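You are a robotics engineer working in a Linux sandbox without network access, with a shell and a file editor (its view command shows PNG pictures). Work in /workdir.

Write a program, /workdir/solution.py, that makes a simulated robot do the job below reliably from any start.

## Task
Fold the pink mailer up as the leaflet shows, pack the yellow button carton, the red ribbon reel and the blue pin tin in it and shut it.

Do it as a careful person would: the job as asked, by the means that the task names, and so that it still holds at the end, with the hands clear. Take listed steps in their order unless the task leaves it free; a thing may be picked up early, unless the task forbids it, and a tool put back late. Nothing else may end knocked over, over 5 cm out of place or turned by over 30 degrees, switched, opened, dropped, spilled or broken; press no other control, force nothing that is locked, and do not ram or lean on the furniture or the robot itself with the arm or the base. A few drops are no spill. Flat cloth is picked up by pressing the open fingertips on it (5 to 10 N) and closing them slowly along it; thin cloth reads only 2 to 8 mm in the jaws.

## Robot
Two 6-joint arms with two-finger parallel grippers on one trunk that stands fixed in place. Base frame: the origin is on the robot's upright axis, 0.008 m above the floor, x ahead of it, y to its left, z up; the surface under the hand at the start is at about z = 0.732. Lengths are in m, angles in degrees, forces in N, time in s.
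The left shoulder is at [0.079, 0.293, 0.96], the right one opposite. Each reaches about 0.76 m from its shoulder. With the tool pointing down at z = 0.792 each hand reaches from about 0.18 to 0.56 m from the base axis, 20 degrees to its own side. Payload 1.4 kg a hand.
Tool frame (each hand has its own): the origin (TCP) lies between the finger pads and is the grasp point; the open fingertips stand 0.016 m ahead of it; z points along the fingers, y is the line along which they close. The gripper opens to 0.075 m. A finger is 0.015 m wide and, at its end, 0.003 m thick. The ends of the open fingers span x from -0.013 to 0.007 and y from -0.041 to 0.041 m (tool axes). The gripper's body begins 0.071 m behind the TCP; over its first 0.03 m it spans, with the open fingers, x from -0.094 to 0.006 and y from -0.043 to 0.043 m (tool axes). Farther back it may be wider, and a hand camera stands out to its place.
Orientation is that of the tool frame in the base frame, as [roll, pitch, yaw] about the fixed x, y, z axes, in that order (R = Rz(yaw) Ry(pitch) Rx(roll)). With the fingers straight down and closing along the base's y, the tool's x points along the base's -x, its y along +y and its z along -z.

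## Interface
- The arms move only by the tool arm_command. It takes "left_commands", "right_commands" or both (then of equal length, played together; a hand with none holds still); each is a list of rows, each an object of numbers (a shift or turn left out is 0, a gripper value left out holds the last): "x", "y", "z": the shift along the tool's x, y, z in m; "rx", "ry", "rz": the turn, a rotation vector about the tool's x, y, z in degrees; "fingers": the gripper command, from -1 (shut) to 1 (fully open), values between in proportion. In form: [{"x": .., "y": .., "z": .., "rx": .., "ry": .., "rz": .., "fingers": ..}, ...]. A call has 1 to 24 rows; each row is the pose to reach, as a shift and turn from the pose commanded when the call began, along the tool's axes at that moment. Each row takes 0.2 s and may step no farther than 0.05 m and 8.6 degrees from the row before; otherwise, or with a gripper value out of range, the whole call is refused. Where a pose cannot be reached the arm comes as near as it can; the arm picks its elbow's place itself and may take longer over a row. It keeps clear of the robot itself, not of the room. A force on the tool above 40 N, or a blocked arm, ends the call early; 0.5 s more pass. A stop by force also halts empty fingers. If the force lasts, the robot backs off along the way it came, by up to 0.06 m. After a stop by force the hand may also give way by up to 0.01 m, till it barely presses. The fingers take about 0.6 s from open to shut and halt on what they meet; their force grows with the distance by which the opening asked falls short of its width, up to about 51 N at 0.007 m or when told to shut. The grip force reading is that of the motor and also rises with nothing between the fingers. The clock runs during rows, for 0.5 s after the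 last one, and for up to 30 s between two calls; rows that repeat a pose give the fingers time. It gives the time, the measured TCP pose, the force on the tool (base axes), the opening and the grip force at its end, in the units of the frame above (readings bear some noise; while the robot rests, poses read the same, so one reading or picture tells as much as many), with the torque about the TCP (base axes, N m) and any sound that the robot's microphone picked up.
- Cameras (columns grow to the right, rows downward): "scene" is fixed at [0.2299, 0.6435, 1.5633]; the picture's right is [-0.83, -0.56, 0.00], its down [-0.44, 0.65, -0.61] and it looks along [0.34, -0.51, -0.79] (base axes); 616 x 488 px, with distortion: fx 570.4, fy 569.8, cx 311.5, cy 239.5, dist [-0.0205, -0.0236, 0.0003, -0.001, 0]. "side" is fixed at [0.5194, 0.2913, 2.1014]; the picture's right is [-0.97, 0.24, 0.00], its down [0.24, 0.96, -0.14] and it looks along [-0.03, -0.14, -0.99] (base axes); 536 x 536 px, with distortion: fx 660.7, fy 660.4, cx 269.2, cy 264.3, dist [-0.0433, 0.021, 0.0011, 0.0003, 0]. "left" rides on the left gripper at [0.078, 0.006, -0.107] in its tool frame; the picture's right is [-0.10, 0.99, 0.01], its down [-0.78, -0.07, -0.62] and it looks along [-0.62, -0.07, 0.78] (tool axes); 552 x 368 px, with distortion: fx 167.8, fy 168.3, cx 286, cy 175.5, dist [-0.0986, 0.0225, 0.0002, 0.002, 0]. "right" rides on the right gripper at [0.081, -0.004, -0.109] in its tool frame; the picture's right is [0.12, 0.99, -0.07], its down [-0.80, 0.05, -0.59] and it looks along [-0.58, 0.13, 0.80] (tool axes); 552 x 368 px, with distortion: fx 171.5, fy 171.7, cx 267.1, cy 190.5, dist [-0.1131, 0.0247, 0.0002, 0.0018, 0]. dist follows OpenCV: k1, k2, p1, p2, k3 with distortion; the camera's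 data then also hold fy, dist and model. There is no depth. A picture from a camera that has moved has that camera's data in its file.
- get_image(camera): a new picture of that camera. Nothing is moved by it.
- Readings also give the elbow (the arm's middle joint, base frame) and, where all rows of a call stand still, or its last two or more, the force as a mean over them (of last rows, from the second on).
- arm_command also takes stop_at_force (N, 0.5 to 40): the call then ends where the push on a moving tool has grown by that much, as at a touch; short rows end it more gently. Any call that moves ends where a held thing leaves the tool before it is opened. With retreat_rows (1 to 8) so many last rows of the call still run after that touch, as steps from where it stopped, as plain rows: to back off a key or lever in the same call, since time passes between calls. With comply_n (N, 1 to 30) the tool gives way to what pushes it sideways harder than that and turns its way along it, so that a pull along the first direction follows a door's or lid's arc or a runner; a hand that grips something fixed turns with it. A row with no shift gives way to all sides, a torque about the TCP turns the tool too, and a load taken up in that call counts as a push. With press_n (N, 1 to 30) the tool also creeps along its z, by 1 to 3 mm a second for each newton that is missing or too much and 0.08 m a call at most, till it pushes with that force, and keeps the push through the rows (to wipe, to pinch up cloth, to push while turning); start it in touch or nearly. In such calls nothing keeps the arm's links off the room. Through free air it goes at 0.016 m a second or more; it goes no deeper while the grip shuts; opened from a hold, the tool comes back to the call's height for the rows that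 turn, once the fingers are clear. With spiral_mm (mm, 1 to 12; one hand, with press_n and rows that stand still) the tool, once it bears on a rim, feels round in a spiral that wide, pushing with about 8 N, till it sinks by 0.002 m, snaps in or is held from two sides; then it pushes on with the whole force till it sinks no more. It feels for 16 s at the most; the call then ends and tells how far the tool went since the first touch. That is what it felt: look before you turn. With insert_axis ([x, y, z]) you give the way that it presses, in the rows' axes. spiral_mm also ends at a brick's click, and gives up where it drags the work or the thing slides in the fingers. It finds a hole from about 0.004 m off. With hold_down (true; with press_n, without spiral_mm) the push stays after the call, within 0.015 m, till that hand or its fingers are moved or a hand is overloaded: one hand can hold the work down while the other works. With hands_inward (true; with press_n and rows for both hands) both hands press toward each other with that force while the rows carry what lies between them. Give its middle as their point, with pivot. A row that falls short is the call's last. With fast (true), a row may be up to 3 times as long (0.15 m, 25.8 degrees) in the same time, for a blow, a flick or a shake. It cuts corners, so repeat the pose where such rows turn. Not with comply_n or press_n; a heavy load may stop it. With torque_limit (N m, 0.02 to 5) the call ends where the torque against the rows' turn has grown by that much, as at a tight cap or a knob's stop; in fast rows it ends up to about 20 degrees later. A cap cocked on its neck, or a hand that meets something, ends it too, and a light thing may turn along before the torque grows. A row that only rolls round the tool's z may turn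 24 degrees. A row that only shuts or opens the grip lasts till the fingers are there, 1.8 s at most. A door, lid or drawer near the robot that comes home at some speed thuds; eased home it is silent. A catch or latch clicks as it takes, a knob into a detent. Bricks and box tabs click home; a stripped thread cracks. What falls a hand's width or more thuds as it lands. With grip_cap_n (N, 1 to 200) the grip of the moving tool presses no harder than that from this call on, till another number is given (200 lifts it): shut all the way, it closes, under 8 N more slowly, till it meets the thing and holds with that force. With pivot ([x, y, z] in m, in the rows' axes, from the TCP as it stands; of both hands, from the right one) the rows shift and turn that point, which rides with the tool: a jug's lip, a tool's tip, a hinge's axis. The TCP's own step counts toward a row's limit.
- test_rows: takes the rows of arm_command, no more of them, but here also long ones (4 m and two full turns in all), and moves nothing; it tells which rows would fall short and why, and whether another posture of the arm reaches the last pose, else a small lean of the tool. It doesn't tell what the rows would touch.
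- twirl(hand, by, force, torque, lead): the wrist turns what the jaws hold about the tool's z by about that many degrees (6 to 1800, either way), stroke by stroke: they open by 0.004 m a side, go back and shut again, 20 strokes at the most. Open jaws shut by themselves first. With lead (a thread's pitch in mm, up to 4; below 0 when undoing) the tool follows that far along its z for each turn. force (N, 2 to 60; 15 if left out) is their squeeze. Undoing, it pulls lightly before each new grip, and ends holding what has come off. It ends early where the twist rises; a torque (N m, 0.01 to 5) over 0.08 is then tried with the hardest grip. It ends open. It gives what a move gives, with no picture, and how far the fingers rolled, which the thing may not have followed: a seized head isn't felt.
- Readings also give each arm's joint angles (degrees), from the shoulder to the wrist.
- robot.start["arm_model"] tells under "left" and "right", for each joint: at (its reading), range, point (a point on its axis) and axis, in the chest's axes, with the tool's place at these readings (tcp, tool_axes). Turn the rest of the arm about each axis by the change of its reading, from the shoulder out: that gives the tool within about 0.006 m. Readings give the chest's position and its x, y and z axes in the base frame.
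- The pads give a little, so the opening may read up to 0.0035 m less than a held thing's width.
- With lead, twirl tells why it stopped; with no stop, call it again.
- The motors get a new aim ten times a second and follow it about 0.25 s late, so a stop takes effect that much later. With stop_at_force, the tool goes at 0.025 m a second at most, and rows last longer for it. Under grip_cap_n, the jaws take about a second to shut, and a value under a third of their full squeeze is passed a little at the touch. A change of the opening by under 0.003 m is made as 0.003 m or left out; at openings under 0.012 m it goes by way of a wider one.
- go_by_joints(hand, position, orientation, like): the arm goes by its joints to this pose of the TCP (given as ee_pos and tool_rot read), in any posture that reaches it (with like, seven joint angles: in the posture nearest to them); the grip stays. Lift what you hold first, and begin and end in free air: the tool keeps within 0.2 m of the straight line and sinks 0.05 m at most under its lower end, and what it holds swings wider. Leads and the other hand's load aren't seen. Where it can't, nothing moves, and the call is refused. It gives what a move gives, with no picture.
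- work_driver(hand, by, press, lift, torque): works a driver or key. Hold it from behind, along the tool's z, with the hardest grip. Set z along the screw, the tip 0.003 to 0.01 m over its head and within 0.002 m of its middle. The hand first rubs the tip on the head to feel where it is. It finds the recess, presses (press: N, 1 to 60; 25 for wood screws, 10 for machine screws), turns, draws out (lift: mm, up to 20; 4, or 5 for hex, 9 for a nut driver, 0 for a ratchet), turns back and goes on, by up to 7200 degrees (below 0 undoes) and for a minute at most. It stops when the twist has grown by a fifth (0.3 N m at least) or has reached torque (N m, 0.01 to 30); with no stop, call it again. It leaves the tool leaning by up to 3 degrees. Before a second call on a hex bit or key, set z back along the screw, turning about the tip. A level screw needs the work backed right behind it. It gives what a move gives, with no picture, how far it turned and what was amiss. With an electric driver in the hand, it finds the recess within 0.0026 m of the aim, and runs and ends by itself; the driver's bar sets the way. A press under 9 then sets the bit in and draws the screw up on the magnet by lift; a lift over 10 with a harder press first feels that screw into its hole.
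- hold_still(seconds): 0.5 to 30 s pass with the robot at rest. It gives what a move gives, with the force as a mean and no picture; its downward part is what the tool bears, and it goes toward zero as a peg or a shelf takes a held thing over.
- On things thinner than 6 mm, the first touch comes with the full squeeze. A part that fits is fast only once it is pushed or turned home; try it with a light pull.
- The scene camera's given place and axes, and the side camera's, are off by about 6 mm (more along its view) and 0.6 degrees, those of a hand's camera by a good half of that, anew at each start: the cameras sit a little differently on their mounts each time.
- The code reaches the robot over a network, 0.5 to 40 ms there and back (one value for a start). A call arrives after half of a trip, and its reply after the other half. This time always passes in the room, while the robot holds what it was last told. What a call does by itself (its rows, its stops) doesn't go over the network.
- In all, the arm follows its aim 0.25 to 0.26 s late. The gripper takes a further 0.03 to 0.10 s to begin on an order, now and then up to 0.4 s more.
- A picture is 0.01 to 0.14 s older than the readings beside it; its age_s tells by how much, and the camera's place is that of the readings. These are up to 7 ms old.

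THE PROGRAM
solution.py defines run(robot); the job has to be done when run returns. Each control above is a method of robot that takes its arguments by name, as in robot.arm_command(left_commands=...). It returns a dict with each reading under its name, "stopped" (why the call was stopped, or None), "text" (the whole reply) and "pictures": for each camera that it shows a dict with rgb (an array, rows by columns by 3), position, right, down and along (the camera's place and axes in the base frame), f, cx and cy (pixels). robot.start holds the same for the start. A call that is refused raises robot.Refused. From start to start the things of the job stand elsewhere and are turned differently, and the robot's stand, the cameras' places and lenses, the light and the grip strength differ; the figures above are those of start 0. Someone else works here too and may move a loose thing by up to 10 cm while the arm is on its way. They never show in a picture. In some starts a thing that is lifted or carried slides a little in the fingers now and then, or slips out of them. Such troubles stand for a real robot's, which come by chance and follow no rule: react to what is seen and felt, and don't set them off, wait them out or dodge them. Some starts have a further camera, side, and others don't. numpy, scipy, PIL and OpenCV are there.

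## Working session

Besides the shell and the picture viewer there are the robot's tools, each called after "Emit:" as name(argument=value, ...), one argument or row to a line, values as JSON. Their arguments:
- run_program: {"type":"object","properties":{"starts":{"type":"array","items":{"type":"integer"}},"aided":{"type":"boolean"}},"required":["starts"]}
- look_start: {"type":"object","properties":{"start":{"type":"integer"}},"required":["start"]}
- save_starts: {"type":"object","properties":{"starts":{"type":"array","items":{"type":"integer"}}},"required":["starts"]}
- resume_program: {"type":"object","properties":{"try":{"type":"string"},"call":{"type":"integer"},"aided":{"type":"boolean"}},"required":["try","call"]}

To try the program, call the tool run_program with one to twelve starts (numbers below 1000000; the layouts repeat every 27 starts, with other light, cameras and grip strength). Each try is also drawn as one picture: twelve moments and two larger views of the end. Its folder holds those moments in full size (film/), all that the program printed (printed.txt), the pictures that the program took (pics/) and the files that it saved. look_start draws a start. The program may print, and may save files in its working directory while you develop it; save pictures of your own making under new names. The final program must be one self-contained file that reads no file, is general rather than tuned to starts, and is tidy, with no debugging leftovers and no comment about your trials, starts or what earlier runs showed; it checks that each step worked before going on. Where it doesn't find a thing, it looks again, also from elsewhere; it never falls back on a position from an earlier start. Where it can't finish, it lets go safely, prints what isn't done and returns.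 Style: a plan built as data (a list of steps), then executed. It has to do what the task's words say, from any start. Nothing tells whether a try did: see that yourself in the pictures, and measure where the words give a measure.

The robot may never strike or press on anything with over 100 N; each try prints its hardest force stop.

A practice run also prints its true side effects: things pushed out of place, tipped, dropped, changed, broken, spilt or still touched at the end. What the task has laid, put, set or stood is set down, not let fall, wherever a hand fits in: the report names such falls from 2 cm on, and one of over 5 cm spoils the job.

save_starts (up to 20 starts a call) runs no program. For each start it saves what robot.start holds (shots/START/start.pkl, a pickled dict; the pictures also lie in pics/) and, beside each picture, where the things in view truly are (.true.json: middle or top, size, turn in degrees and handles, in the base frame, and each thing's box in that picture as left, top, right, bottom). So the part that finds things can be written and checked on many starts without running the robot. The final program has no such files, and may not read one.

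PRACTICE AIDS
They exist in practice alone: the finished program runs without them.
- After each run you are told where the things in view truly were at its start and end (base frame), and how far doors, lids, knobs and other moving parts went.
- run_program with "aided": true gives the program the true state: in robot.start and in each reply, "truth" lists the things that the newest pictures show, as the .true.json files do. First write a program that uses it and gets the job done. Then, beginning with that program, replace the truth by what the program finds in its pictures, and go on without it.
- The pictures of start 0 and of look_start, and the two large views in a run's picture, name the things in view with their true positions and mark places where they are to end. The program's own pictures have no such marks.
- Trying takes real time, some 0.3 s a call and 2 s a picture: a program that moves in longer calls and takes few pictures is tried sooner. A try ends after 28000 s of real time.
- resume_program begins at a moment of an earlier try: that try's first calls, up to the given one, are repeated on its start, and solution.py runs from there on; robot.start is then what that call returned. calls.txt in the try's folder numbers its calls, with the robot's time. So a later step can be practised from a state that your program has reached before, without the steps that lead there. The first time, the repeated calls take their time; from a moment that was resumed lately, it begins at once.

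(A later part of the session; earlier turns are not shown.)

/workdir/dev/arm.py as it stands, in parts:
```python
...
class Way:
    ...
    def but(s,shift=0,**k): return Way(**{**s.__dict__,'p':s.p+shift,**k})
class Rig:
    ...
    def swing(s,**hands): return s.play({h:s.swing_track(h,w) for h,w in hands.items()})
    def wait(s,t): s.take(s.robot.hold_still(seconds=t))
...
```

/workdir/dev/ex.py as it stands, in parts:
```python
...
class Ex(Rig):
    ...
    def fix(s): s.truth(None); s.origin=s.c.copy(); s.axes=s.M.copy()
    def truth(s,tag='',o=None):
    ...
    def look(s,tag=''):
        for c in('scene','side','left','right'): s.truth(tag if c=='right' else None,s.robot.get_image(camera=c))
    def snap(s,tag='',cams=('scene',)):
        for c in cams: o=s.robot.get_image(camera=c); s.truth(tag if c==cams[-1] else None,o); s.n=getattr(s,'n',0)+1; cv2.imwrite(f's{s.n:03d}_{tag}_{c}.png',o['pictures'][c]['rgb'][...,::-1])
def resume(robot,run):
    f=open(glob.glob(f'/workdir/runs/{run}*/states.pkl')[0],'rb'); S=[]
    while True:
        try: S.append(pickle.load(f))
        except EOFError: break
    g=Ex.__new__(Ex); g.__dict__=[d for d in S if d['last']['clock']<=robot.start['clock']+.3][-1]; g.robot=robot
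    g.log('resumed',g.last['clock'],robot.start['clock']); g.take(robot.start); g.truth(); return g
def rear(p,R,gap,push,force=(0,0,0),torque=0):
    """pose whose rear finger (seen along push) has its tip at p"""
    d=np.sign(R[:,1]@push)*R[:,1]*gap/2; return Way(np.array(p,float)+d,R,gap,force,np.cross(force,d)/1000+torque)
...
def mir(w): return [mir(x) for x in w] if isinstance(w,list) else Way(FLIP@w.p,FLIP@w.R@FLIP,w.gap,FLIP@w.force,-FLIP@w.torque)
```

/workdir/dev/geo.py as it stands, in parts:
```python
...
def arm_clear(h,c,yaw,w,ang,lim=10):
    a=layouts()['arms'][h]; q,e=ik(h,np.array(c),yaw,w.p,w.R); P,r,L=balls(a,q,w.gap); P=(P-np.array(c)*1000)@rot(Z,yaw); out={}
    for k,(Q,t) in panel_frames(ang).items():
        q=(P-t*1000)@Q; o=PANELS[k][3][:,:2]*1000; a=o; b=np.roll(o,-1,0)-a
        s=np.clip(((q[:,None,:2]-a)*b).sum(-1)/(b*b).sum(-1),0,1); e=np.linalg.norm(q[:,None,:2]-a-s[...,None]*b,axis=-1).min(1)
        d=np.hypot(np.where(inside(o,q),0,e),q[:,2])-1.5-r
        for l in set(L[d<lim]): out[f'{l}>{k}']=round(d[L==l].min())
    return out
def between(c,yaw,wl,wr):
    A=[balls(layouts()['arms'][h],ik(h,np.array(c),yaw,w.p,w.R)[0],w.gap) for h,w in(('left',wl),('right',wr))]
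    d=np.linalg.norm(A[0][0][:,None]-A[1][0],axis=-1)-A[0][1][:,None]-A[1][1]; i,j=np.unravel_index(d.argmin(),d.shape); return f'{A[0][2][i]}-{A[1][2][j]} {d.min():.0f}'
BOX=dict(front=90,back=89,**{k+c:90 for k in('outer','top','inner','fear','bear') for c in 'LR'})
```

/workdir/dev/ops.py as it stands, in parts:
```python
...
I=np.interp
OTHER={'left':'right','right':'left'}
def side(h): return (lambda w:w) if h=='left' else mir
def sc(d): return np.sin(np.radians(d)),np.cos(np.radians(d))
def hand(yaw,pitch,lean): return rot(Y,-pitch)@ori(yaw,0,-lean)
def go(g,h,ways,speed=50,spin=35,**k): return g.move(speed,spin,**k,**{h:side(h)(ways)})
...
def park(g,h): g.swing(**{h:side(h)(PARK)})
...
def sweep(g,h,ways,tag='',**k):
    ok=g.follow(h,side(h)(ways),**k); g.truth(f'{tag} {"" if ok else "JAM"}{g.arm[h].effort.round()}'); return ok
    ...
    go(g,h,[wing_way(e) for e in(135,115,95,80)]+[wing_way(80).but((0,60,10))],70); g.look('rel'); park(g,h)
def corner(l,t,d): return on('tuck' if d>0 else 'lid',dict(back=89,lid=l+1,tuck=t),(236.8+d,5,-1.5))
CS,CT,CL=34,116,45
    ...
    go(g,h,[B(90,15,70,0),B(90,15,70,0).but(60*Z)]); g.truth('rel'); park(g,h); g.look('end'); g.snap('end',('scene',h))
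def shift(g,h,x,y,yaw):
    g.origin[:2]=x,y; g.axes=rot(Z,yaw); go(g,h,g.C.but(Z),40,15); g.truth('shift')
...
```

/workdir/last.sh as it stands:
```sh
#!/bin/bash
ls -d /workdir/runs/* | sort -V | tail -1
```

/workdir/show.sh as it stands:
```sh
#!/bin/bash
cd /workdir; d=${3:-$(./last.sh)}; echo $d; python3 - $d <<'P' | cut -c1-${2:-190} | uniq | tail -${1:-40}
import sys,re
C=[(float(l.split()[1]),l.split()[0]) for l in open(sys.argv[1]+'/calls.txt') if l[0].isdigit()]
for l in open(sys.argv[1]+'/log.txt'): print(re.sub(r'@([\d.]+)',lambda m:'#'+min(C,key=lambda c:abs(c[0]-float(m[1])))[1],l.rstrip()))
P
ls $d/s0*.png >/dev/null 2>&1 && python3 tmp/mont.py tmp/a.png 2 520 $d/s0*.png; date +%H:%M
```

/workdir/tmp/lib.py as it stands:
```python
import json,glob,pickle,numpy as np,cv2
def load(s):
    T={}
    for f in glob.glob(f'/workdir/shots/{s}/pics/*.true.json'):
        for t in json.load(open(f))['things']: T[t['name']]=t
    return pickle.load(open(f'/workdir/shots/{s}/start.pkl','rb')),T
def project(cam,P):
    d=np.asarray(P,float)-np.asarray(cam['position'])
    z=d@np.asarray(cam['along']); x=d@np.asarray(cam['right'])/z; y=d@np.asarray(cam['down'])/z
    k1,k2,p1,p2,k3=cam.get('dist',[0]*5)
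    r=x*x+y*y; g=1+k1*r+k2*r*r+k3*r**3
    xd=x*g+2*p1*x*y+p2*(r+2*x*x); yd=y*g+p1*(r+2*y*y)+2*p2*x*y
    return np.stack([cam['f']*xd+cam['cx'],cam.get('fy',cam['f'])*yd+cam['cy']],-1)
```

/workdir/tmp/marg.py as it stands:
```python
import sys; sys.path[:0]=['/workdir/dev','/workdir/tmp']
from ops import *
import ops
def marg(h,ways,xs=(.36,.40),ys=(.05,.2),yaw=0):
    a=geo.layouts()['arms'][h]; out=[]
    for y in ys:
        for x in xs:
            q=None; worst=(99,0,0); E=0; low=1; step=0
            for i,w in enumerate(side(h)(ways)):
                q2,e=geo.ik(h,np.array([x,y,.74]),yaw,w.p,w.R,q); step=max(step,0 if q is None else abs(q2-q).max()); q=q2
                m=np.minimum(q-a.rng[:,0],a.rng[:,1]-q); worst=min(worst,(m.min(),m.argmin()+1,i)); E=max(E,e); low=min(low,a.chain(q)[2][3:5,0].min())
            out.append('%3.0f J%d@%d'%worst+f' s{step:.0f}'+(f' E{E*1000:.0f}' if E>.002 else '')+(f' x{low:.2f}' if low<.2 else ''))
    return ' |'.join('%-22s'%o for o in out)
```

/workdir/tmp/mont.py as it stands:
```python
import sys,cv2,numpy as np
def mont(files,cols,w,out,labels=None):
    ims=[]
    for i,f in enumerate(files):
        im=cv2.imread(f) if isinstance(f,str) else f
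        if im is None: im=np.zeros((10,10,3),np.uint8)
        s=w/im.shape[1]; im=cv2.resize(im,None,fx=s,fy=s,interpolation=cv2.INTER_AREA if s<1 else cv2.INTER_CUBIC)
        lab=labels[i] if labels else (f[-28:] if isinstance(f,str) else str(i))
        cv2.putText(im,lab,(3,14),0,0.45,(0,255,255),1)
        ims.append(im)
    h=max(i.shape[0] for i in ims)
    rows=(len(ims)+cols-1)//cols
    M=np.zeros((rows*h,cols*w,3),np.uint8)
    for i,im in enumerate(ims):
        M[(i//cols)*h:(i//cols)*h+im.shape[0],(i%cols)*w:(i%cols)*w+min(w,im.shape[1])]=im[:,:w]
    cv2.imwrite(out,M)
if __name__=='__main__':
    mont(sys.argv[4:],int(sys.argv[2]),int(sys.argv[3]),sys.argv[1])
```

Emit:
resume_program(
  try="080_start7",
  call=324,
  aided=true,
)

```text
start 7: the program ran to its end; ended at 530 s after 101 calls; force stops 0; side effects: notions mailer lid is still touched; picture: runs/084_start7/film.png
truly, at the start (base frame, m): pink mailer middle [0.348, 0.094, 0.741], turned -79.0 degrees; yellow button carton middle [0.457, -0.227, 0.757], turned 136.0 degrees; pink mailer inside top [0.352, 0.095, 0.742], turned -79.0 degrees; red ribbon reel middle [0.307, -0.225, 0.758], turned 7.0 degrees; blue pin tin middle [0.376, -0.238, 0.756], turned 52.0 degrees; pink mailer front wall middle [0.259, 0.077, 0.741], turned to 0.0 degrees (shut 90.0, open 0.0); pink mailer right front ear middle [0.283, -0.037, 0.741], turned to -0.0 degrees (shut 90.0, open 0.0); notions board middle [0.373, -0.232, 0.744], turned -87.0 degrees; pink mailer right outer wall middle [0.372, -0.028, 0.741], turned to -0.0 degrees (shut 90.0, open 0.0); pink mailer right wall top middle [0.379, -0.063, 0.741], turned to 0.0 degrees (shut 90.0, open 0.0); pink mailer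 right inner wall middle [0.385, -0.096, 0.741], turned to 0.0 degrees (shut 90.0, open 0.0); pink mailer left front ear middle [0.237, 0.191, 0.741], turned to -0.0 degrees (shut 90.0, open 0.0); pink mailer back wall middle [0.437, 0.112, 0.741], turned to -0.0 degrees (shut 90.0, open 0.0); pink mailer left outer wall middle [0.323, 0.217, 0.741], turned to -0.0 degrees (shut 90.0, open 0.0); pink mailer right back ear middle [0.458, -0.002, 0.741], turned to 0.0 degrees (shut 90.0, open 0.0); pink mailer left wall top middle [0.316, 0.251, 0.741], turned to 0.0 degrees (shut 90.0, open 0.0)
truly, at the end (base frame, m): pink mailer middle [0.376, 0.018, 0.741], turned -89.0 degrees; yellow button carton middle [0.457, -0.227, 0.757], turned 136.0 degrees; pink mailer inside top [0.38, 0.018, 0.742], turned -89.0 degrees; red ribbon reel middle [0.307, -0.225, 0.758], turned 7.0 degrees; blue pin tin middle [0.376, -0.238, 0.756], turned 52.0 degrees; pink mailer back wall middle [0.434, 0.019, 0.773], turned to 91.2 degrees (shut 90.0, open 0.0); pink mailer tuck flap middle [0.35, 0.018, 0.905], turned to 59.4 degrees (shut 90.0, open 0.0); pink mailer lid middle [0.406, 0.019, 0.854], turned to 27.6 degrees (shut 90.0, open 0.0); pink mailer right lid wing middle [0.387, -0.065, 0.844], turned to 87.3 degrees (shut 90.0, open 0.0); pink mailer left inner wall middle [0.374, 0.105, 0.773], turned to 89.1 degrees (shut 90.0, open 0.0); pink mailer left wall top middle [0.374, 0.108, 0.804], turned to 90.3 degrees (shut 90.0, open 0.0); pink mailer left outer wall middle [0.374, 0.112, 0.773], turned to 89.6 degrees (shut 90.0, open 0.0); pink mailer left lid wing middle [0.383, 0.1, 0.844], turned to 89.8 degrees (shut 90.0, open 0.0); pink mailer right inner wall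 middle [0.377, -0.068, 0.773], turned to 90.2 degrees (shut 90.0, open 0.0); pink mailer right wall top middle [0.378, -0.072, 0.804], turned to 89.2 degrees (shut 90.0, open 0.0); pink mailer right outer wall middle [0.378, -0.075, 0.773], turned to 89.6 degrees (shut 90.0, open 0.0)
truly, parts that move: pink mailer front wall turns from 90 (shut) to 0 (open) degrees: 0 at the start, 0 to 91.2 on the way, 89.7 at the end; pink mailer right front ear turns from 90 (shut) to 0 (open) degrees: -0 at the start, -0 to -0 on the way, -0 at the end; pink mailer right outer wall turns from 90 (shut) to 0 (open) degrees: -0 at the start, -0 to 89.6 on the way, 89.6 at the end; pink mailer right wall top turns from 90 (shut) to 0 (open) degrees: 0 at the start, 0 to 89.3 on the way, 89.2 at the end; pink mailer right inner wall turns from 90 (shut) to 0 (open) degrees: 0 at the start, 0 to 90.2 on the way, 90.2 at the end; pink mailer left front ear turns from 90 (shut) to 0 (open) degrees: -0 at the start, -0 to -0 on the way, -0 at the end; pink mailer back wall turns from 90 (shut) to 0 (open) degrees: -0 at the start, -0 to 91.2 on the way, 91.2 at the end; pink mailer left outer wall turns from 90 (shut) to 0 (open) degrees: -0 at the start, -0 to 89.6 on the way, 89.6 at the end
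```

```bash
cd /workdir && ./show.sh 45
```

```text
/workdir/runs/084_start7
resumed 400.7 400.8
 #322 c 6,4,0 11,0  | l 1,191,132 e1,1,2 F0,0,-2 g1
clamp #331 c -1,0,0 11,0 back=89 | l -59,35,23 e-0,0,-1 F-2,1,1 g2
shift #332 c -2,1,0 1,0  | l -60,38,23 e-1,3,-2 F-2,2,2 g2
seat #335 c -2,0,0 0,0  | l -61,38,21 e-2,3,-3 F-2,1,13 g2
wing40 [-3.  2.  0.] #346 c -1,-1,1 -1,1 back=91 lid=8 wingR=27 | r 34,-112,112 e3,-1,-0 F5,-3,-1 g0
100 [-3.  2. -0.] #350 c 0,0,0 0,0 lid=0 wingR=100 | r 23,-78,109 e-2,1,-3 F3,-2,-1 g0
154 [ 3.  0. -0.] #354 c 2,2,0 2,0 back=87 lid=-5 wingR=147 | r 49,-52,111 e1,-1,-1 F-5,-2,2 g0
rel #356 c 2,2,0 2,0 back=89 lid=-2 wingR=87 | r 26,-151,123 e3,0,1 F-2,1,-0 g0
clamp #366 c 0,0,0 1,0  | r -59,-35,23 e-0,0,-1 F-2,-2,3 g2
seat #369 c 0,0,0 2,0  | r -62,-36,21 e-3,-1,-3 F3,1,11 g2
wing40 [-1. -1. -1.] #377 c -1,1,2 2,1 back=91 lid=11 wingL=23 | l 34,114,113 e4,2,1 F5,4,-1 g0
100 [-2. -4. -1.] #384 c -1,0,0 2,0 lid=0 wingL=101 | l 24,79,111 e-1,0,-1 F3,2,-2 g0
154 [ 2. -1.  0.] #388 c -0,-1,0 1,0 back=88 lid=-6 wingL=150 | l 49,52,111 e1,1,-1 F-4,3,2 g0
rel #390 c -0,-1,0 1,0 wingL=90 | l 24,153,121 e1,1,-1 F-3,-3,1 g0
tuck #398 c 0,0,0 1,0 back=89 | l 73,53,199 e-3,-3,-1 F2,0,0 g2
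rolled #399 c 0,0,0 1,0 back=86 lid=-10 tuck=60 | l 73,54,190 e-3,-2,1 F-2,1,5 g2
rolled #400 c 2,-1,0 0,0 back=84 lid=-15 tuck=101 | l 85,52,173 e-5,-4,3 F-2,3,3 g2
rel #402 c 2,-1,0 0,0 back=89 tuck=59 | l 10,118,207 e1,0,2 F0,-2,-1 g24
ready #409 c 1,-4,0 1,0 lid=-2 | r 1,-189,131 e1,1,1 F-0,-0,-2 g0
stop #415 c -4,0,0 1,0  | l 63,6,34 e-4,-2,-1 F5,-1,-2 g0
(-1.7, 63.3) [ 1. -0. -0.] #418 c -4,0,0 1,0 lid=2 | r 59,-4,191 e-2,1,-1 F5,1,2 g56
(5.3, 71.3) [ 0. -0. -2.] #420 c -4,0,0 1,0 back=91 lid=7 tuck=62 | r 47,-4,185 e3,1,2 F5,1,2 g56
(10.3, 85) [ 0.  0. -4.] #421 c -4,0,0 1,0 lid=17 | r 32,-4,175 e2,1,5 F5,1,5 g50
(12, 100) [ 2. -1. -8.] #425 c -4,0,0 1,0 lid=28 tuck=59 | r 25,-6,163 e-3,-1,2 F-4,-2,3 g47
14:50
```

```bash
cd /workdir && python3 - <<'P'
s=open('dev/ops.py').read()
i=s.index('def corner'); j=s.index('def shift')
s=s[:i]+'''def along(a): return np.array([-sc(a)[0],0,sc(a)[1]])
HINGE=np.array([59,5,63.2])
def straddle(l,t,n1=0,n2=0,gap=None,r=40):
    pitch=max(-8,l-32); p=HINGE+114.6*along(l)+r*along(l+t)-1.5*along(l+t+90); n=along(l+90)
    return rear(p,hand(-90,pitch,45),gap or ((p-HINGE)@n+1.5)/(along(pitch+90)@n),X,n1*along(l+t+90)+n2*n)
def lid_press(l,pitch,gap,f,s=84): return rear(HINGE+s*along(l)-1.5*along(l+90),hand(-90,pitch,45),gap,-X,f*along(l+90))
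STOP=Way((64,8,35),rot(Z,-12)@hand(0,-3,58))
POST=Way((-14,30,150),hand(-90,15,20))
def close(g,h):
    A,B=straddle,lid_press; o=OTHER[h]; l0,t0=g.ang['lid'],g.ang['tuck']; g.fix(); t=118
    g.swing(**{o:side(o)(POST.but((-40,90,20)))}); go(g,o,[POST.but((-30,0,0)),POST],90); g.truth('post')
    g.swing(**{h:side(h)(A(l0,t0,gap=65).but((0,90,35)))}); go(g,h,[A(l0,t0,gap=65).but(30*Z),A(l0,t0,gap=65).but(8*Z)],80)
    for l,k,f in((4,t0+4,1),(7,75,2.5),(6,86,3.5),(6,96,4)): sweep(g,h,[A(l,k,f,gap=65)],(l,k),grip=25)
    if g.ang['tuck']<85 and 'truth' in g.robot.start: return
    go(g,o,[POST.but((-30,0,0)),POST.but((-30,130,0))],120); g.truth('free')
    g.swing(**{o:side(o)(STOP.but((25,150,60)))}); go(g,o,[STOP.but((25,60,10)),STOP.but((14,0,0)),STOP.but((5,0,0))],90); g.truth('stop')
    for l,k,f in((8,104,0),(14,112,2),(24,t,3),(34,t,3),(44,t,3),(54,t,3),(62,t-2,3),(69,t-4,3)): sweep(g,h,[A(l,k,4.5,f)],(l,k))
    g.snap('in',('scene',o))
    go(g,h,[B(72,35,56,3),B(77,20,72,3)]); g.truth('open'); go(g,h,[B(84,15,72,4),B(91,15,72,8)]); g.truth('down'); g.wait(4)
    go(g,h,[B(90,15,72,0),B(90,15,72,0).but(60*Z)]); g.truth('rel'); park(g,h); g.look('end'); g.snap('end',('scene',h))
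'''+s[j:]
open('dev/ops.py','w').write(s)
P
cat > solution.py <<'P'
import sys; sys.path[:0]=['/workdir/dev']
from ops import *
def run(robot):
    g=resume(robot,'084'); g.look()
    if g.ang['tuck']<50 or g.ang['wingR']<80: return
    close(g,'right')
P
python3 tmp/dry.py 084 409;  cat > tmp/t1.py <<'P'
from marg import *
from geo import BOX,arm_clear,between
c=(.38,.02,.74)
for l,t in((-2,59),(7,75),(6,96),(8,104),(24,118),(69,114)):
    ang={**BOX,'lid':l+1,'tuck':t,'wingL':88,'wingR':88}; w=mir(straddle(l,t,gap=65*(t<100)))
    print(l,round(w.gap),arm_clear('right',c,0,w,ang,10),between(c,0,POST,w),arm_clear('left',c,0,POST,ang,10) if l<8 else '')
P
cd tmp; python3 t1.py
```

```text
dry ok
-2 65 {'f+>tuck': -1} j5-body 26 {}
7 65 {'f+>tuck': -1} body-f+ 11 {'f+>tuck': 0}
6 65 {'f+>tuck': -1} body-body 13 {'f+>tuck': 2, 'f->tuck': 9}
8 42 {'f->lid': -1, 'f+>tuck': -1, 'f->tuck': 4} body-body 5 
24 44 {'f->lid': -1, 'f+>tuck': 0} body-body 2 
69 46 {'f+>front': 3, 'f->lid': -1, 'f+>tuck': 0} body-j5 12 
```

```bash
cd /workdir && sed -i 's/POST=Way((-14,30,150),hand(-90,15,20))/POST=Way((-14,30,150),hand(-90,15,34))/' dev/ops.py && python3 tmp/dry.py 084 409; cd tmp; python3 t1.py | head -3
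```

```text
dry ok
-2 65 {'f+>tuck': -1} body-f+ 43 {}
7 65 {'f+>tuck': -1} body-body 27 {'f+>tuck': -1}
6 65 {'f+>tuck': -1} body-body 22 {'f->tuck': 9, 'f+>tuck': 2}
```

Emit:
resume_program(
  try="084_start7",
  call=409,
  aided=true,
)

```text
start 7: the program ran to its end; ended at 566 s after 52 calls; force stops 0; side effects: notions mailer lid is still touched; notions mailer flap is still touched; picture: runs/085_start7/film.png
truly, at the start (base frame, m): pink mailer middle [0.348, 0.094, 0.741], turned -79.0 degrees; yellow button carton middle [0.457, -0.227, 0.757], turned 136.0 degrees; pink mailer inside top [0.352, 0.095, 0.742], turned -79.0 degrees; red ribbon reel middle [0.307, -0.225, 0.758], turned 7.0 degrees; blue pin tin middle [0.376, -0.238, 0.756], turned 52.0 degrees; pink mailer front wall middle [0.259, 0.077, 0.741], turned to 0.0 degrees (shut 90.0, open 0.0); pink mailer right front ear middle [0.283, -0.037, 0.741], turned to -0.0 degrees (shut 90.0, open 0.0); notions board middle [0.373, -0.232, 0.744], turned -87.0 degrees; pink mailer right outer wall middle [0.372, -0.028, 0.741], turned to -0.0 degrees (shut 90.0, open 0.0); pink mailer right wall top middle [0.379, -0.063, 0.741], turned to 0.0 degrees (shut 90.0, open 0.0); pink mailer right inner wall middle [0.385, -0.096, 0.741], turned to 0.0 degrees (shut 90.0, open 0.0); pink mailer left front ear middle [0.237, 0.191, 0.741], turned to -0.0 degrees (shut 90.0, open 0.0); pink mailer back wall middle [0.437, 0.112, 0.741], turned to -0.0 degrees (shut 90.0, open 0.0); pink mailer left outer wall middle [0.323, 0.217, 0.741], turned to -0.0 degrees (shut 90.0, open 0.0); pink mailer right back ear middle [0.458, -0.002, 0.741], turned to 0.0 degrees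 (shut 90.0, open 0.0); pink mailer left wall top middle [0.316, 0.251, 0.741], turned to 0.0 degrees (shut 90.0, open 0.0)
truly, at the end (base frame, m): pink mailer middle [0.365, -0.094, 0.805], turned -165.0 degrees; yellow button carton middle [0.457, -0.227, 0.757], turned 136.0 degrees; pink mailer inside top [0.366, -0.098, 0.802], turned -165.0 degrees; red ribbon reel middle [0.307, -0.225, 0.758], turned 7.0 degrees; blue pin tin middle [0.376, -0.238, 0.756], turned 52.0 degrees; pink mailer lid middle [0.403, -0.196, 0.85], turned to 27.4 degrees (shut 90.0, open 0.0); pink mailer tuck flap middle [0.414, -0.189, 0.91], turned to 96.0 degrees (shut 90.0, open 0.0); pink mailer right lid wing middle [0.321, -0.196, 0.877], turned to 87.3 degrees (shut 90.0, open 0.0); pink mailer right wall top middle [0.301, -0.162, 0.862], turned to 89.0 degrees (shut 90.0, open 0.0); pink mailer right inner wall middle [0.294, -0.139, 0.842], turned to 90.3 degrees (shut 90.0, open 0.0); pink mailer back wall middle [0.376, -0.155, 0.779], turned to 90.7 degrees (shut 90.0, open 0.0); pink mailer front wall middle [0.375, -0.078, 0.869], turned to 89.4 degrees (shut 90.0, open 0.0); pink mailer left lid wing middle [0.477, -0.154, 0.843], turned to 89.7 degrees (shut 90.0, open 0.0); pink mailer right outer wall middle [0.287, -0.14, 0.843], turned to 89.6 degrees (shut 90.0, open 0.0); pink mailer left front ear middle [0.46, -0.072, 0.83], turned to 89.5 degrees (shut 90.0, open 0.0); pink mailer left wall top middle [0.471, -0.117, 0.825], turned to 90.1 degrees (shut 90.0, open 0.0)
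truly, parts that move: pink mailer front wall turns from 90 (shut) to 0 (open) degrees: 0 at the start, 0 to 91.2 on the way, 89.4 at the end; pink mailer right front ear turns from 90 (shut) to 0 (open) degrees: -0 at the start, -0 to -0 on the way, -0 at the end; pink mailer right outer wall turns from 90 (shut) to 0 (open) degrees: -0 at the start, -0 to 89.6 on the way, 89.6 at the end; pink mailer right wall top turns from 90 (shut) to 0 (open) degrees: 0 at the start, 0 to 89.3 on the way, 89 at the end; pink mailer right inner wall turns from 90 (shut) to 0 (open) degrees: 0 at the start, 0 to 90.3 on the way, 90.3 at the end; pink mailer left front ear turns from 90 (shut) to 0 (open) degrees: -0 at the start, -0 to 89.5 on the way, 89.5 at the end; pink mailer back wall turns from 90 (shut) to 0 (open) degrees: -0 at the start, -0 to 91.2 on the way, 90.7 at the end; pink mailer left outer wall turns from 90 (shut) to 0 (open) degrees: -0 at the start, -0 to 89.6 on the way, 89.6 at the end
```

```bash
cd /workdir && ./show.sh 45
```

```text
/workdir/runs/085_start7
resumed 512.3 512.3
 #409 c 1,-4,0 1,0 lid=-2 | r 1,-189,131 e1,1,1 F-0,0,-2 g0
 #409 c 1,-4,0 1,0  | r 1,-189,131 e1,1,1 F-0,0,-2 g0
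post #415 c 0,0,0 1,0  | l -13,30,150 e1,0,-0 F-3,1,-2 g0
(4, 63.3) [ 0.  0. -1.] #418 c 0,0,0 1,0 lid=4 tuck=69 | r 44,-5,190 e-3,-0,-0 F5,1,2 g64
(7, 75) [ 1.  1. -2.] #419 c 0,0,0 1,0 lid=7 tuck=82 | r 37,-6,177 e-1,-1,-2 F5,1,3 g64
(6, 86) [ 2.  0. -3.] #420 c 0,0,0 1,0 tuck=93 | r 38,-5,170 e-1,0,-2 F0,-0,5 g64
(6, 96) [ 2.  0. -3.] #421 c 0,0,0 1,0 tuck=104 | r 40,-7,162 e0,-2,-3 F-1,-0,5 g64
free #422 c 0,0,0 1,0  | l -45,161,148 e-1,1,-2 F3,-1,0 g0
stop #424 c 0,0,0 1,0 tuck=107 | l 67,6,36 e-2,-2,1 F5,-1,-2 g0
(8, 104) [-0. -1. -3.] #428 c 0,0,0 1,0 tuck=115 | r 32,-5,161 e6,-0,1 F4,1,3 g42
(14, 112) [-0. -1. -4.] #429 c 0,0,0 1,0 back=91 lid=13 | r 16,-6,151 e-3,-1,2 F5,1,3 g42
(24, 118) [-0.  0. -6.] #431 c -12,1,0 1,0 lid=11 tuck=128 | r 9,-5,138 e0,0,4 F3,-1,3 g44
(34, 118) [-0.  1. -5.] #432 c -14,1,0 1,0 lid=21 tuck=134 | r -3,-4,124 e-0,1,-1 F4,-0,4 g44
(44, 118) [-3. -2. -2.] #436 c -18,1,0 1,0  | r -7,-3,115 e6,2,2 F4,2,3 g44
(54, 118) JAM[  4.   5. -12.] #439 c -23,0,0 2,0 lid=29 | r -19,-4,106 e1,1,7 F-1,-1,9 g44
(62, 116) [-0. -4. -5.] #443 c -16,6,0 2,0 lid=39 | r -19,0,97 e7,5,8 F-0,2,9 g45
(69, 114) [ 4.  1. -7.] #447 c -18,5,0 3,0 lid=48 | r -26,-1,85 e3,4,7 F-2,-1,12 g45
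in #447 c -18,5,0 3,0  | r -26,-1,85 e3,4,7 F-2,-1,12 g45
open #450 c -26,3,0 5,0 lid=41 tuck=93 | r -42,-0,91 e15,5,20 F-1,-0,4 g72
down #451 c -24,4,10 5,10 back=85 lid=60 | r -27,1,83 e33,6,30 F-5,-1,20 g73
EXTRA {'stopped in row 7 (right hand)': 'the held thing left the tool; the commanded pose is now the measured one'}
rel #454 c -45,-5,0 5,0 back=91 lid=31 tuck=84 | l 68,6,37 e-1,-2,2 F2,0,-1 g0 r -58,-7,115 e2,-2,-0 F-1,-1,-2 g72
end #455 c -16,-112,63 -75,52 lid=27 tuck=96 | r -1,-191,126 e-1,-1,-4 F-1,-3,-1 g55
end #455 c -17,-112,63 -75,52  | r -1,-191,126 e-1,-1,-4 F-1,-3,-1 g55
15:00
```

```bash
cd /workdir && cat > solution.py <<'P'
import sys; sys.path[:0]=['/workdir/dev']
from ops import *
def run(robot):
    g=resume(robot,'084'); g.look()
    if g.ang['tuck']<50 or g.ang['wingR']<80: return
    h='right'; A,B=straddle,lid_press; o=OTHER[h]; l0,t0=g.ang['lid'],g.ang['tuck']; g.fix(); t=118
    g.swing(**{o:side(o)(POST.but((-40,90,20)))}); go(g,o,[POST.but((-30,0,0)),POST],90); g.truth('post')
    g.swing(**{h:side(h)(A(l0,t0,gap=65).but((0,90,35)))}); go(g,h,[A(l0,t0,gap=65).but(30*Z),A(l0,t0,gap=65).but(8*Z)],80)
    for l,k,f in((4,t0+4,1),(7,75,2.5),(6,86,3.5),(6,96,4)): sweep(g,h,[A(l,k,f,gap=65)],(l,k),grip=25)
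    go(g,o,[POST.but((-30,0,0)),POST.but((-30,130,0))],120); g.truth('free')
    for l,k,f in((6,110,0),(6,125,1),(6,140,2),(6,155,3)): go(g,h,[A(l,k,3,f)]); g.truth(k)
    P=Way(HINGE+75*along(5)+4*along(95),hand(-90,2,45)); go(g,h,[P.but(gap=13),P]); g.truth('flat'); g.wait(5)
    go(g,h,[P.but((-8,0,0),gap=50),P.but((-15,0,20),gap=70),P.but((-15,0,60),gap=70)]); g.look('rel')
    FRONT=Way((-66,8,30),rot(Z,15)@hand(-90,12,58))
    g.swing(**{o:side(o)(FRONT.but((-20,130,70)))}); go(g,o,[FRONT.but((-15,50,10)),FRONT],90); g.truth('stop')
    go(g,h,[B(-8,-8,72,0,100).but(50*Z),B(-5,-8,72,0,100)])
    for l in(10,20,30,40,50,60,70,80,88): sweep(g,h,[B(l,I(l,(0,60,90),(-8,30,25)),72,2.5,I(l,(0,40),(100,90)))],l)
    g.snap('in',('scene',o))
    go(g,h,[B(91,25,72,6,95)]); g.truth('down'); go(g,h,[B(91,25,72,12,95)]); g.truth('down'); g.wait(6)
    go(g,h,[B(90,25,72,0,95),B(80,25,72,0,95)]); g.truth('80'); go(g,h,[B(60,25,72,0,95)]); g.truth('60'); go(g,h,[B(40,25,72,0,95)]); g.truth('40'); g.wait(5); g.look('end')
P
python3 tmp/dry.py 084 409
```

```text
dry ok
```

Emit:
resume_program(
  try="084_start7",
  call=409,
  aided=true,
)

```text
start 7: the program ran to its end; ended at 586 s after 65 calls; force stops 0; side effects: none; picture: runs/086_start7/film.png
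truly, at the start (base frame, m): pink mailer middle [0.348, 0.094, 0.741], turned -79.0 degrees; yellow button carton middle [0.457, -0.227, 0.757], turned 136.0 degrees; pink mailer inside top [0.352, 0.095, 0.742], turned -79.0 degrees; red ribbon reel middle [0.307, -0.225, 0.758], turned 7.0 degrees; blue pin tin middle [0.376, -0.238, 0.756], turned 52.0 degrees; pink mailer front wall middle [0.259, 0.077, 0.741], turned to 0.0 degrees (shut 90.0, open 0.0); pink mailer right front ear middle [0.283, -0.037, 0.741], turned to -0.0 degrees (shut 90.0, open 0.0); notions board middle [0.373, -0.232, 0.744], turned -87.0 degrees; pink mailer right outer wall middle [0.372, -0.028, 0.741], turned to -0.0 degrees (shut 90.0, open 0.0); pink mailer right wall top middle [0.379, -0.063, 0.741], turned to 0.0 degrees (shut 90.0, open 0.0); pink mailer right inner wall middle [0.385, -0.096, 0.741], turned to 0.0 degrees (shut 90.0, open 0.0); pink mailer left front ear middle [0.237, 0.191, 0.741], turned to -0.0 degrees (shut 90.0, open 0.0); pink mailer back wall middle [0.437, 0.112, 0.741], turned to -0.0 degrees (shut 90.0, open 0.0); pink mailer left outer wall middle [0.323, 0.217, 0.741], turned to -0.0 degrees (shut 90.0, open 0.0); pink mailer right back ear middle [0.458, -0.002, 0.741], turned to 0.0 degrees (shut 90.0, open 0.0); pink mailer left wall top middle [0.316, 0.251, 0.741], turned to 0.0 degrees (shut 90.0, open 0.0)
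truly, at the end (base frame, m): pink mailer middle [0.365, 0.008, 0.741], turned -97.0 degrees; yellow button carton middle [0.457, -0.227, 0.757], turned 136.0 degrees; red ribbon reel middle [0.307, -0.225, 0.758], turned 7.0 degrees; blue pin tin middle [0.376, -0.238, 0.756], turned 52.0 degrees; pink mailer tuck flap middle [0.336, 0.011, 0.876], turned to 101.8 degrees (shut 90.0, open 0.0); pink mailer front wall middle [0.306, 0.015, 0.772], turned to 90.2 degrees (shut 90.0, open 0.0); pink mailer lid middle [0.388, 0.004, 0.85], turned to 34.9 degrees (shut 90.0, open 0.0); pink mailer right lid wing middle [0.359, -0.075, 0.837], turned to 87.4 degrees (shut 90.0, open 0.0); pink mailer left inner wall middle [0.376, 0.093, 0.773], turned to 89.1 degrees (shut 90.0, open 0.0); pink mailer left outer wall middle [0.377, 0.1, 0.773], turned to 89.6 degrees (shut 90.0, open 0.0); pink mailer left lid wing middle [0.38, 0.088, 0.837], turned to 89.7 degrees (shut 90.0, open 0.0); pink mailer left wall top middle [0.376, 0.097, 0.804], turned to 90.3 degrees (shut 90.0, open 0.0); pink mailer right wall top middle [0.353, -0.082, 0.804], turned to 89.2 degrees (shut 90.0, open 0.0); pink mailer back wall middle [0.423, 0.0, 0.773], turned to 91.2 degrees (shut 90.0, open 0.0); pink mailer right outer wall middle [0.353, -0.085, 0.773], turned to 89.6 degrees (shut 90.0, open 0.0); notions board middle [0.373, -0.232, 0.744], turned -87.0 degrees
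truly, parts that move: pink mailer front wall turns from 90 (shut) to 0 (open) degrees: 0 at the start, 0 to 90.2 on the way, 90.2 at the end; pink mailer right front ear turns from 90 (shut) to 0 (open) degrees: -0 at the start, -0 to -0 on the way, -0 at the end; pink mailer right outer wall turns from 90 (shut) to 0 (open) degrees: -0 at the start, -0 to 89.6 on the way, 89.6 at the end; pink mailer right wall top turns from 90 (shut) to 0 (open) degrees: 0 at the start, 0 to 89.2 on the way, 89.2 at the end; pink mailer right inner wall turns from 90 (shut) to 0 (open) degrees: 0 at the start, 0 to 90.2 on the way, 90.2 at the end; pink mailer left front ear turns from 90 (shut) to 0 (open) degrees: -0 at the start, -0 to 89.5 on the way, 89.5 at the end; pink mailer back wall turns from 90 (shut) to 0 (open) degrees: -0 at the start, -0 to 91.2 on the way, 91.2 at the end; pink mailer left outer wall turns from 90 (shut) to 0 (open) degrees: -0 at the start, -0 to 89.6 on the way, 89.6 at the end
```

```bash
cd /workdir && ./show.sh 45
```

```text
/workdir/runs/086_start7
resumed 512.3 512.3
 #409 c 1,-4,0 1,0  | r 1,-189,131 e1,1,1 F-0,0,-2 g0
 #409 c 1,-4,0 1,0 lid=-2 | r 1,-189,131 e1,1,1 F-0,0,-2 g0
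post #415 c 0,0,0 1,0  | l -13,30,149 e1,-0,-1 F-2,1,-1 g0
(4, 63.3) [ 0. -0. -1.] #418 c 0,0,0 1,0 lid=4 tuck=69 | r 43,-5,189 e-4,-0,-1 F5,1,2 g64
(7, 75) [ 0.  0. -3.] #419 c 0,0,0 1,0 lid=6 tuck=82 | r 38,-6,179 e0,-1,-1 F5,1,2 g64
(6, 86) [ 1. -0. -3.] #420 c 0,0,0 1,0 tuck=92 | r 39,-6,171 e0,-1,-2 F0,-1,6 g64
(6, 96) [ 2. -0. -3.] #421 c 0,0,0 1,0 tuck=104 | r 40,-6,163 e0,-1,-3 F0,-1,4 g64
free #422 c 0,0,0 1,0  | l -46,161,148 e-2,1,-2 F2,-2,0 g0
110 #423 c 1,-0,0 1,0 tuck=114 | r 36,-6,161 e5,-1,3 F3,0,4 g44
125 #424 c 1,-0,0 1,0 tuck=130 | r 35,-6,151 e1,-1,2 F-0,0,4 g37
140 #425 c 1,-0,1 1,1 lid=4 tuck=141 | r 42,-5,145 e4,-0,3 F-5,-1,3 g30
155 #426 c 0,1,0 1,0 lid=1 tuck=156 | r 46,-4,143 e4,1,4 F-4,-2,3 g19
flat #427 c -4,1,0 1,0 lid=3 tuck=172 | r 44,-3,140 e-4,2,2 F4,1,1 g8
rel #429 c -1,1,0 1,0 lid=0 tuck=102 | r 35,-3,200 e1,2,2 F1,-1,-2 g70
stop #435 c -1,1,0 1,0  | l -70,10,25 e-4,2,-5 F-2,2,3 g0
10 [ 2. -1. -1.] #440 c -8,1,3 -1,3 back=91 lid=3 | r 2,-5,159 e-6,0,-2 F0,-0,-1 g70
20 [-1. -0. -0.] #443 c -9,0,2 -1,2 lid=6 | r -4,-4,150 e3,1,0 F4,1,1 g70
30 [ 1.  2. -7.] #447 c -9,0,4 -1,4 lid=12 | r -17,-4,144 e4,1,7 F2,-1,3 g70
40 [-2. -1. -1.] #450 c -11,-3,1 -3,1 lid=33 | r -34,-6,119 e-1,-1,-4 F3,2,1 g70
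50 [-1.  3. -4.] #451 c -11,-3,2 -4,2 lid=41 | r -42,-7,108 e-1,-2,0 F4,1,2 g70
60 [-0.  4. -6.] #452 c -12,-6,0 -5,0 lid=54 | r -51,-9,90 e-1,-4,-2 F1,1,5 g70
70 [ 4.  7. -4.] #456 c -12,-5,0 -5,0 lid=60 | r -53,-4,81 e4,1,3 F0,-5,9 g70
80 [ 4.  7. -2.] #460 c -12,-4,0 -5,0  | r -50,0,76 e12,5,12 F2,-5,12 g71
88 JAM[  6.   9. -10.] #461 c -12,-2,0 -5,0  | r -49,4,74 e15,9,21 F-3,-9,17 g71
in #461 c -12,-2,0 -5,0  | r -49,4,74 e15,9,21 F-3,-9,17 g71
down #464 c -12,-2,0 -5,0  | r -46,4,74 e22,9,26 F-1,-4,14 g71
down #465 c -12,-2,0 -5,0  | r -48,3,70 e21,8,22 F-2,-3,17 g71
80 #467 c -14,-6,3 -6,3 lid=57 | r -49,1,85 e18,6,19 F1,1,-0 g70
60 #468 c -12,-9,7 -6,7 lid=46 | r -49,-2,102 e6,3,6 F0,1,-2 g70
40 #469 c -15,-10,0 -7,0 lid=35 | r -33,-4,121 e0,1,-1 F-1,-0,-2 g70
end #470 c -15,-10,0 -7,0  | r -33,-4,121 e0,1,-0 F-2,1,-3 g70
15:03
```

```bash
cd /workdir && python3 - <<'P'
s=open('solution.py').read()
i=s.index("    go(g,h,[B(-8,-8"); j=s.index("    go(g,h,[B(91,25,72,6")
s=s[:i]+'''    go(g,h,[A(0,90,gap=66).but(30*Z),A(0,98,gap=56)])
    for l,k in((10,104),(20,108),(30,112),(40,114),(50,114),(60,114),(70,112)): sweep(g,h,[A(l,k,1,2.5)],l)
    g.snap('in',('scene',o))
    go(g,h,[B(72,35,56,3),B(77,25,72,3)]); g.truth('open'); go(g,h,[B(84,25,72,4,90)]); g.truth(84)
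'''+s[j:]
open('solution.py','w').write(s)
P
python3 tmp/dry.py 084 409
```

```text
dry ok
```

Emit:
resume_program(
  try="084_start7",
  call=409,
  aided=true,
)

```text
start 7: the program ran to its end; ended at 585 s after 59 calls; force stops 0; side effects: notions mailer front is still touched; picture: runs/087_start7/film.png
truly, at the start (base frame, m): pink mailer middle [0.348, 0.094, 0.741], turned -79.0 degrees; yellow button carton middle [0.457, -0.227, 0.757], turned 136.0 degrees; pink mailer inside top [0.352, 0.095, 0.742], turned -79.0 degrees; red ribbon reel middle [0.307, -0.225, 0.758], turned 7.0 degrees; blue pin tin middle [0.376, -0.238, 0.756], turned 52.0 degrees; pink mailer front wall middle [0.259, 0.077, 0.741], turned to 0.0 degrees (shut 90.0, open 0.0); pink mailer right front ear middle [0.283, -0.037, 0.741], turned to -0.0 degrees (shut 90.0, open 0.0); notions board middle [0.373, -0.232, 0.744], turned -87.0 degrees; pink mailer right outer wall middle [0.372, -0.028, 0.741], turned to -0.0 degrees (shut 90.0, open 0.0); pink mailer right wall top middle [0.379, -0.063, 0.741], turned to 0.0 degrees (shut 90.0, open 0.0); pink mailer right inner wall middle [0.385, -0.096, 0.741], turned to 0.0 degrees (shut 90.0, open 0.0); pink mailer left front ear middle [0.237, 0.191, 0.741], turned to -0.0 degrees (shut 90.0, open 0.0); pink mailer back wall middle [0.437, 0.112, 0.741], turned to -0.0 degrees (shut 90.0, open 0.0); pink mailer left outer wall middle [0.323, 0.217, 0.741], turned to -0.0 degrees (shut 90.0, open 0.0); pink mailer right back ear middle [0.458, -0.002, 0.741], turned to 0.0 degrees (shut 90.0, open 0.0); pink mailer left wall top middle [0.316, 0.251, 0.741], turned to 0.0 degrees (shut 90.0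, open 0.0)
truly, at the end (base frame, m): pink mailer middle [0.364, 0.013, 0.741], turned -95.0 degrees; yellow button carton middle [0.457, -0.227, 0.757], turned 136.0 degrees; red ribbon reel middle [0.307, -0.225, 0.758], turned 7.0 degrees; blue pin tin middle [0.376, -0.238, 0.756], turned 52.0 degrees; pink mailer tuck flap middle [0.336, 0.015, 0.876], turned to 101.9 degrees (shut 90.0, open 0.0); pink mailer front wall middle [0.305, 0.018, 0.772], turned to 90.3 degrees (shut 90.0, open 0.0); pink mailer lid middle [0.388, 0.01, 0.851], turned to 34.6 degrees (shut 90.0, open 0.0); pink mailer right lid wing middle [0.361, -0.07, 0.838], turned to 87.4 degrees (shut 90.0, open 0.0); pink mailer left inner wall middle [0.372, 0.099, 0.773], turned to 89.1 degrees (shut 90.0, open 0.0); pink mailer left outer wall middle [0.373, 0.106, 0.773], turned to 89.6 degrees (shut 90.0, open 0.0); pink mailer left wall top middle [0.372, 0.103, 0.804], turned to 90.2 degrees (shut 90.0, open 0.0); pink mailer right wall top middle [0.355, -0.077, 0.804], turned to 89.1 degrees (shut 90.0, open 0.0); pink mailer left lid wing middle [0.377, 0.094, 0.838], turned to 89.7 degrees (shut 90.0, open 0.0); pink mailer back wall middle [0.422, 0.007, 0.773], turned to 91.0 degrees (shut 90.0, open 0.0); pink mailer right outer wall middle [0.355, -0.08, 0.773], turned to 89.6 degrees (shut 90.0, open 0.0); notions board middle [0.373, -0.232, 0.744], turned -87.0 degrees
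truly, parts that move: pink mailer front wall turns from 90 (shut) to 0 (open) degrees: 0 at the start, 0 to 90.3 on the way, 90.3 at the end; pink mailer right front ear turns from 90 (shut) to 0 (open) degrees: -0 at the start, -0 to -0 on the way, -0 at the end; pink mailer right outer wall turns from 90 (shut) to 0 (open) degrees: -0 at the start, -0 to 89.6 on the way, 89.6 at the end; pink mailer right wall top turns from 90 (shut) to 0 (open) degrees: 0 at the start, 0 to 89.2 on the way, 89.1 at the end; pink mailer right inner wall turns from 90 (shut) to 0 (open) degrees: 0 at the start, 0 to 90.2 on the way, 90.2 at the end; pink mailer left front ear turns from 90 (shut) to 0 (open) degrees: -0 at the start, -0 to 89.5 on the way, 89.5 at the end; pink mailer back wall turns from 90 (shut) to 0 (open) degrees: -0 at the start, -0 to 91.2 on the way, 91 at the end; pink mailer left outer wall turns from 90 (shut) to 0 (open) degrees: -0 at the start, -0 to 89.6 on the way, 89.6 at the end
```

```bash
cd /workdir && ./show.sh 22
```

```text
/workdir/runs/087_start7
125 #424 c 1,-0,0 1,0 tuck=130 | r 35,-6,151 e1,-1,2 F-0,0,4 g37
140 #425 c 1,-0,1 1,1 lid=4 tuck=141 | r 42,-5,145 e4,-0,3 F-5,-1,3 g30
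155 #426 c 0,1,0 1,0 lid=1 tuck=156 | r 46,-4,143 e4,1,4 F-4,-2,3 g19
flat #427 c -3,1,0 1,0 lid=3 tuck=172 | r 45,-3,139 e-4,2,2 F4,1,1 g8
rel #429 c -1,1,0 1,0 lid=0 tuck=102 | r 35,-3,200 e1,2,2 F1,-1,-2 g70
stop #435 c -1,1,0 1,0  | l -70,9,26 e-4,1,-4 F-0,2,1 g0
10 [ 1. -2. -1.] #440 c -7,0,0 1,0 back=91 lid=6 tuck=117 | r 19,-5,156 e-4,0,-2 F3,1,-0 g41
20 [-1.  0. -4.] #444 c -7,0,0 1,0 tuck=121 | r 16,-5,149 e6,0,5 F2,-1,2 g44
30 [-1.  1. -5.] #446 c -8,0,0 0,0 lid=17 tuck=129 | r 3,-5,133 e4,0,2 F5,-1,3 g45
40 [ 0.  2. -6.] #447 c -9,0,0 0,0 lid=30 | r -11,-5,120 e0,0,1 F3,0,4 g45
50 [ 1.  1. -5.] #448 c -9,0,0 0,0 lid=43 | r -20,-4,105 e-1,1,-1 F4,1,4 g45
60 [-2. -5.  8.] #452 c -9,-1,0 0,0 lid=62 | r -29,-6,85 e-3,-1,-7 F1,1,2 g44
70 [-0.  0.  1.] #453 c -7,-2,0 0,0 lid=65 | r -30,-7,79 e0,-2,2 F1,-0,4 g44
in #453 c -7,-2,0 0,0  | r -30,-7,79 e0,-2,2 F1,-0,4 g44
open #456 c -15,-4,0 -3,0 lid=56 tuck=105 | r -42,-5,78 e13,-0,10 F2,-0,1 g72
84 #457 c -15,-3,0 -3,0  | r -41,-4,77 e22,1,18 F3,-4,11 g71
down #458 c -15,-2,0 -3,0 tuck=107 | r -40,-2,76 e29,3,28 F-0,-12,22 g71
down #459 c -15,-2,0 -3,0  | r -44,-5,68 e25,-0,20 F1,-11,25 g71
80 #461 c -15,-2,3 -3,3 lid=54 tuck=105 | r -45,-1,82 e22,4,16 F2,0,-1 g72
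60 #462 c -14,-4,6 -4,6 lid=46 | r -50,-3,102 e5,2,5 F1,0,-2 g72
40 #463 c -16,-5,0 -5,0 lid=35 tuck=102 | r -33,-5,121 e0,0,-1 F-2,1,-2 g72
end #464 c -16,-5,0 -5,0  | r -34,-4,121 e-0,1,-1 F0,0,-3 g72
15:06
```

```bash
cd /workdir && python3 - <<'P'
s=open('solution.py').read()
s=s.replace("[B(72,35,56,3),B(77,25,72,3)]","[B(73,22,50,3),B(75,8,58,3),B(78,5,72,3)],keep=True").replace(",25,72,",",3,72,").replace("g.truth('stop')","g.truth('stop'); g.origin=g.origin-.006*g.axes[:,0]")
open('solution.py','w').write(s)
P
python3 tmp/dry.py 084 409
```

```text
dry ok
```

Emit:
resume_program(
  try="084_start7",
  call=409,
  aided=true,
)

```text
start 7: the program ran to its end; ended at 582 s after 57 calls; force stops 0; side effects: none; picture: runs/088_start7/film.png
truly, at the start (base frame, m): pink mailer middle [0.348, 0.094, 0.741], turned -79.0 degrees; yellow button carton middle [0.457, -0.227, 0.757], turned 136.0 degrees; pink mailer inside top [0.352, 0.095, 0.742], turned -79.0 degrees; red ribbon reel middle [0.307, -0.225, 0.758], turned 7.0 degrees; blue pin tin middle [0.376, -0.238, 0.756], turned 52.0 degrees; pink mailer front wall middle [0.259, 0.077, 0.741], turned to 0.0 degrees (shut 90.0, open 0.0); pink mailer right front ear middle [0.283, -0.037, 0.741], turned to -0.0 degrees (shut 90.0, open 0.0); notions board middle [0.373, -0.232, 0.744], turned -87.0 degrees; pink mailer right outer wall middle [0.372, -0.028, 0.741], turned to -0.0 degrees (shut 90.0, open 0.0); pink mailer right wall top middle [0.379, -0.063, 0.741], turned to 0.0 degrees (shut 90.0, open 0.0); pink mailer right inner wall middle [0.385, -0.096, 0.741], turned to 0.0 degrees (shut 90.0, open 0.0); pink mailer left front ear middle [0.237, 0.191,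 0.741], turned to -0.0 degrees (shut 90.0, open 0.0); pink mailer back wall middle [0.437, 0.112, 0.741], turned to -0.0 degrees (shut 90.0, open 0.0); pink mailer left outer wall middle [0.323, 0.217, 0.741], turned to -0.0 degrees (shut 90.0, open 0.0); pink mailer right back ear middle [0.458, -0.002, 0.741], turned to 0.0 degrees (shut 90.0, open 0.0); pink mailer left wall top middle [0.316, 0.251, 0.741], turned to 0.0 degrees (shut 90.0, open 0.0)
truly, at the end (base frame, m): pink mailer middle [0.369, 0.014, 0.741], turned -93.0 degrees; yellow button carton middle [0.457, -0.227, 0.757], turned 136.0 degrees; red ribbon reel middle [0.307, -0.225, 0.758], turned 7.0 degrees; blue pin tin middle [0.376, -0.238, 0.756], turned 52.0 degrees; pink mailer front wall middle [0.31, 0.017, 0.772], turned to 89.5 degrees (shut 90.0, open 0.0); pink mailer lid middle [0.37, 0.014, 0.802], turned to 91.0 degrees (shut 90.0, open 0.0); pink mailer left lid wing middle [0.374, 0.096, 0.778], turned to 89.7 degrees (shut 90.0, open 0.0); pink mailer left inner wall middle [0.374, 0.1, 0.773], turned to 89.1 degrees (shut 90.0, open 0.0); pink mailer left outer wall middle [0.374, 0.108, 0.773], turned to 89.6 degrees (shut 90.0, open 0.0); pink mailer left wall top middle [0.374, 0.104, 0.804], turned to 90.2 degrees (shut 90.0, open 0.0); pink mailer right wall top middle [0.364, -0.076, 0.804], turned to 89.1 degrees (shut 90.0, open 0.0); pink mailer right lid wing middle [0.365, -0.068, 0.778], turned to 89.1 degrees (shut 90.0, open 0.0); pink mailer right inner wall middle [0.365, -0.072, 0.773], turned to 90.2 degrees (shut 90.0, open 0.0); pink mailer back wall middle [0.428, 0.011, 0.773], turned to 91.2 degrees (shut 90.0, open 0.0); pink mailer right outer wall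 middle [0.364, -0.079, 0.773], turned to 89.6 degrees (shut 90.0, open 0.0); notions board middle [0.373, -0.232, 0.744], turned -87.0 degrees
truly, parts that move: pink mailer front wall turns from 90 (shut) to 0 (open) degrees: 0 at the start, 0 to 89.9 on the way, 89.5 at the end; pink mailer right front ear turns from 90 (shut) to 0 (open) degrees: -0 at the start, -0 to -0 on the way, -0 at the end; pink mailer right outer wall turns from 90 (shut) to 0 (open) degrees: -0 at the start, -0 to 89.6 on the way, 89.6 at the end; pink mailer right wall top turns from 90 (shut) to 0 (open) degrees: 0 at the start, 0 to 89.2 on the way, 89.1 at the end; pink mailer right inner wall turns from 90 (shut) to 0 (open) degrees: 0 at the start, 0 to 90.2 on the way, 90.2 at the end; pink mailer left front ear turns from 90 (shut) to 0 (open) degrees: -0 at the start, -0 to 89.5 on the way, 89.5 at the end; pink mailer back wall turns from 90 (shut) to 0 (open) degrees: -0 at the start, -0 to 91.3 on the way, 91.2 at the end; pink mailer left outer wall turns from 90 (shut) to 0 (open) degrees: -0 at the start, -0 to 89.6 on the way, 89.6 at the end
```

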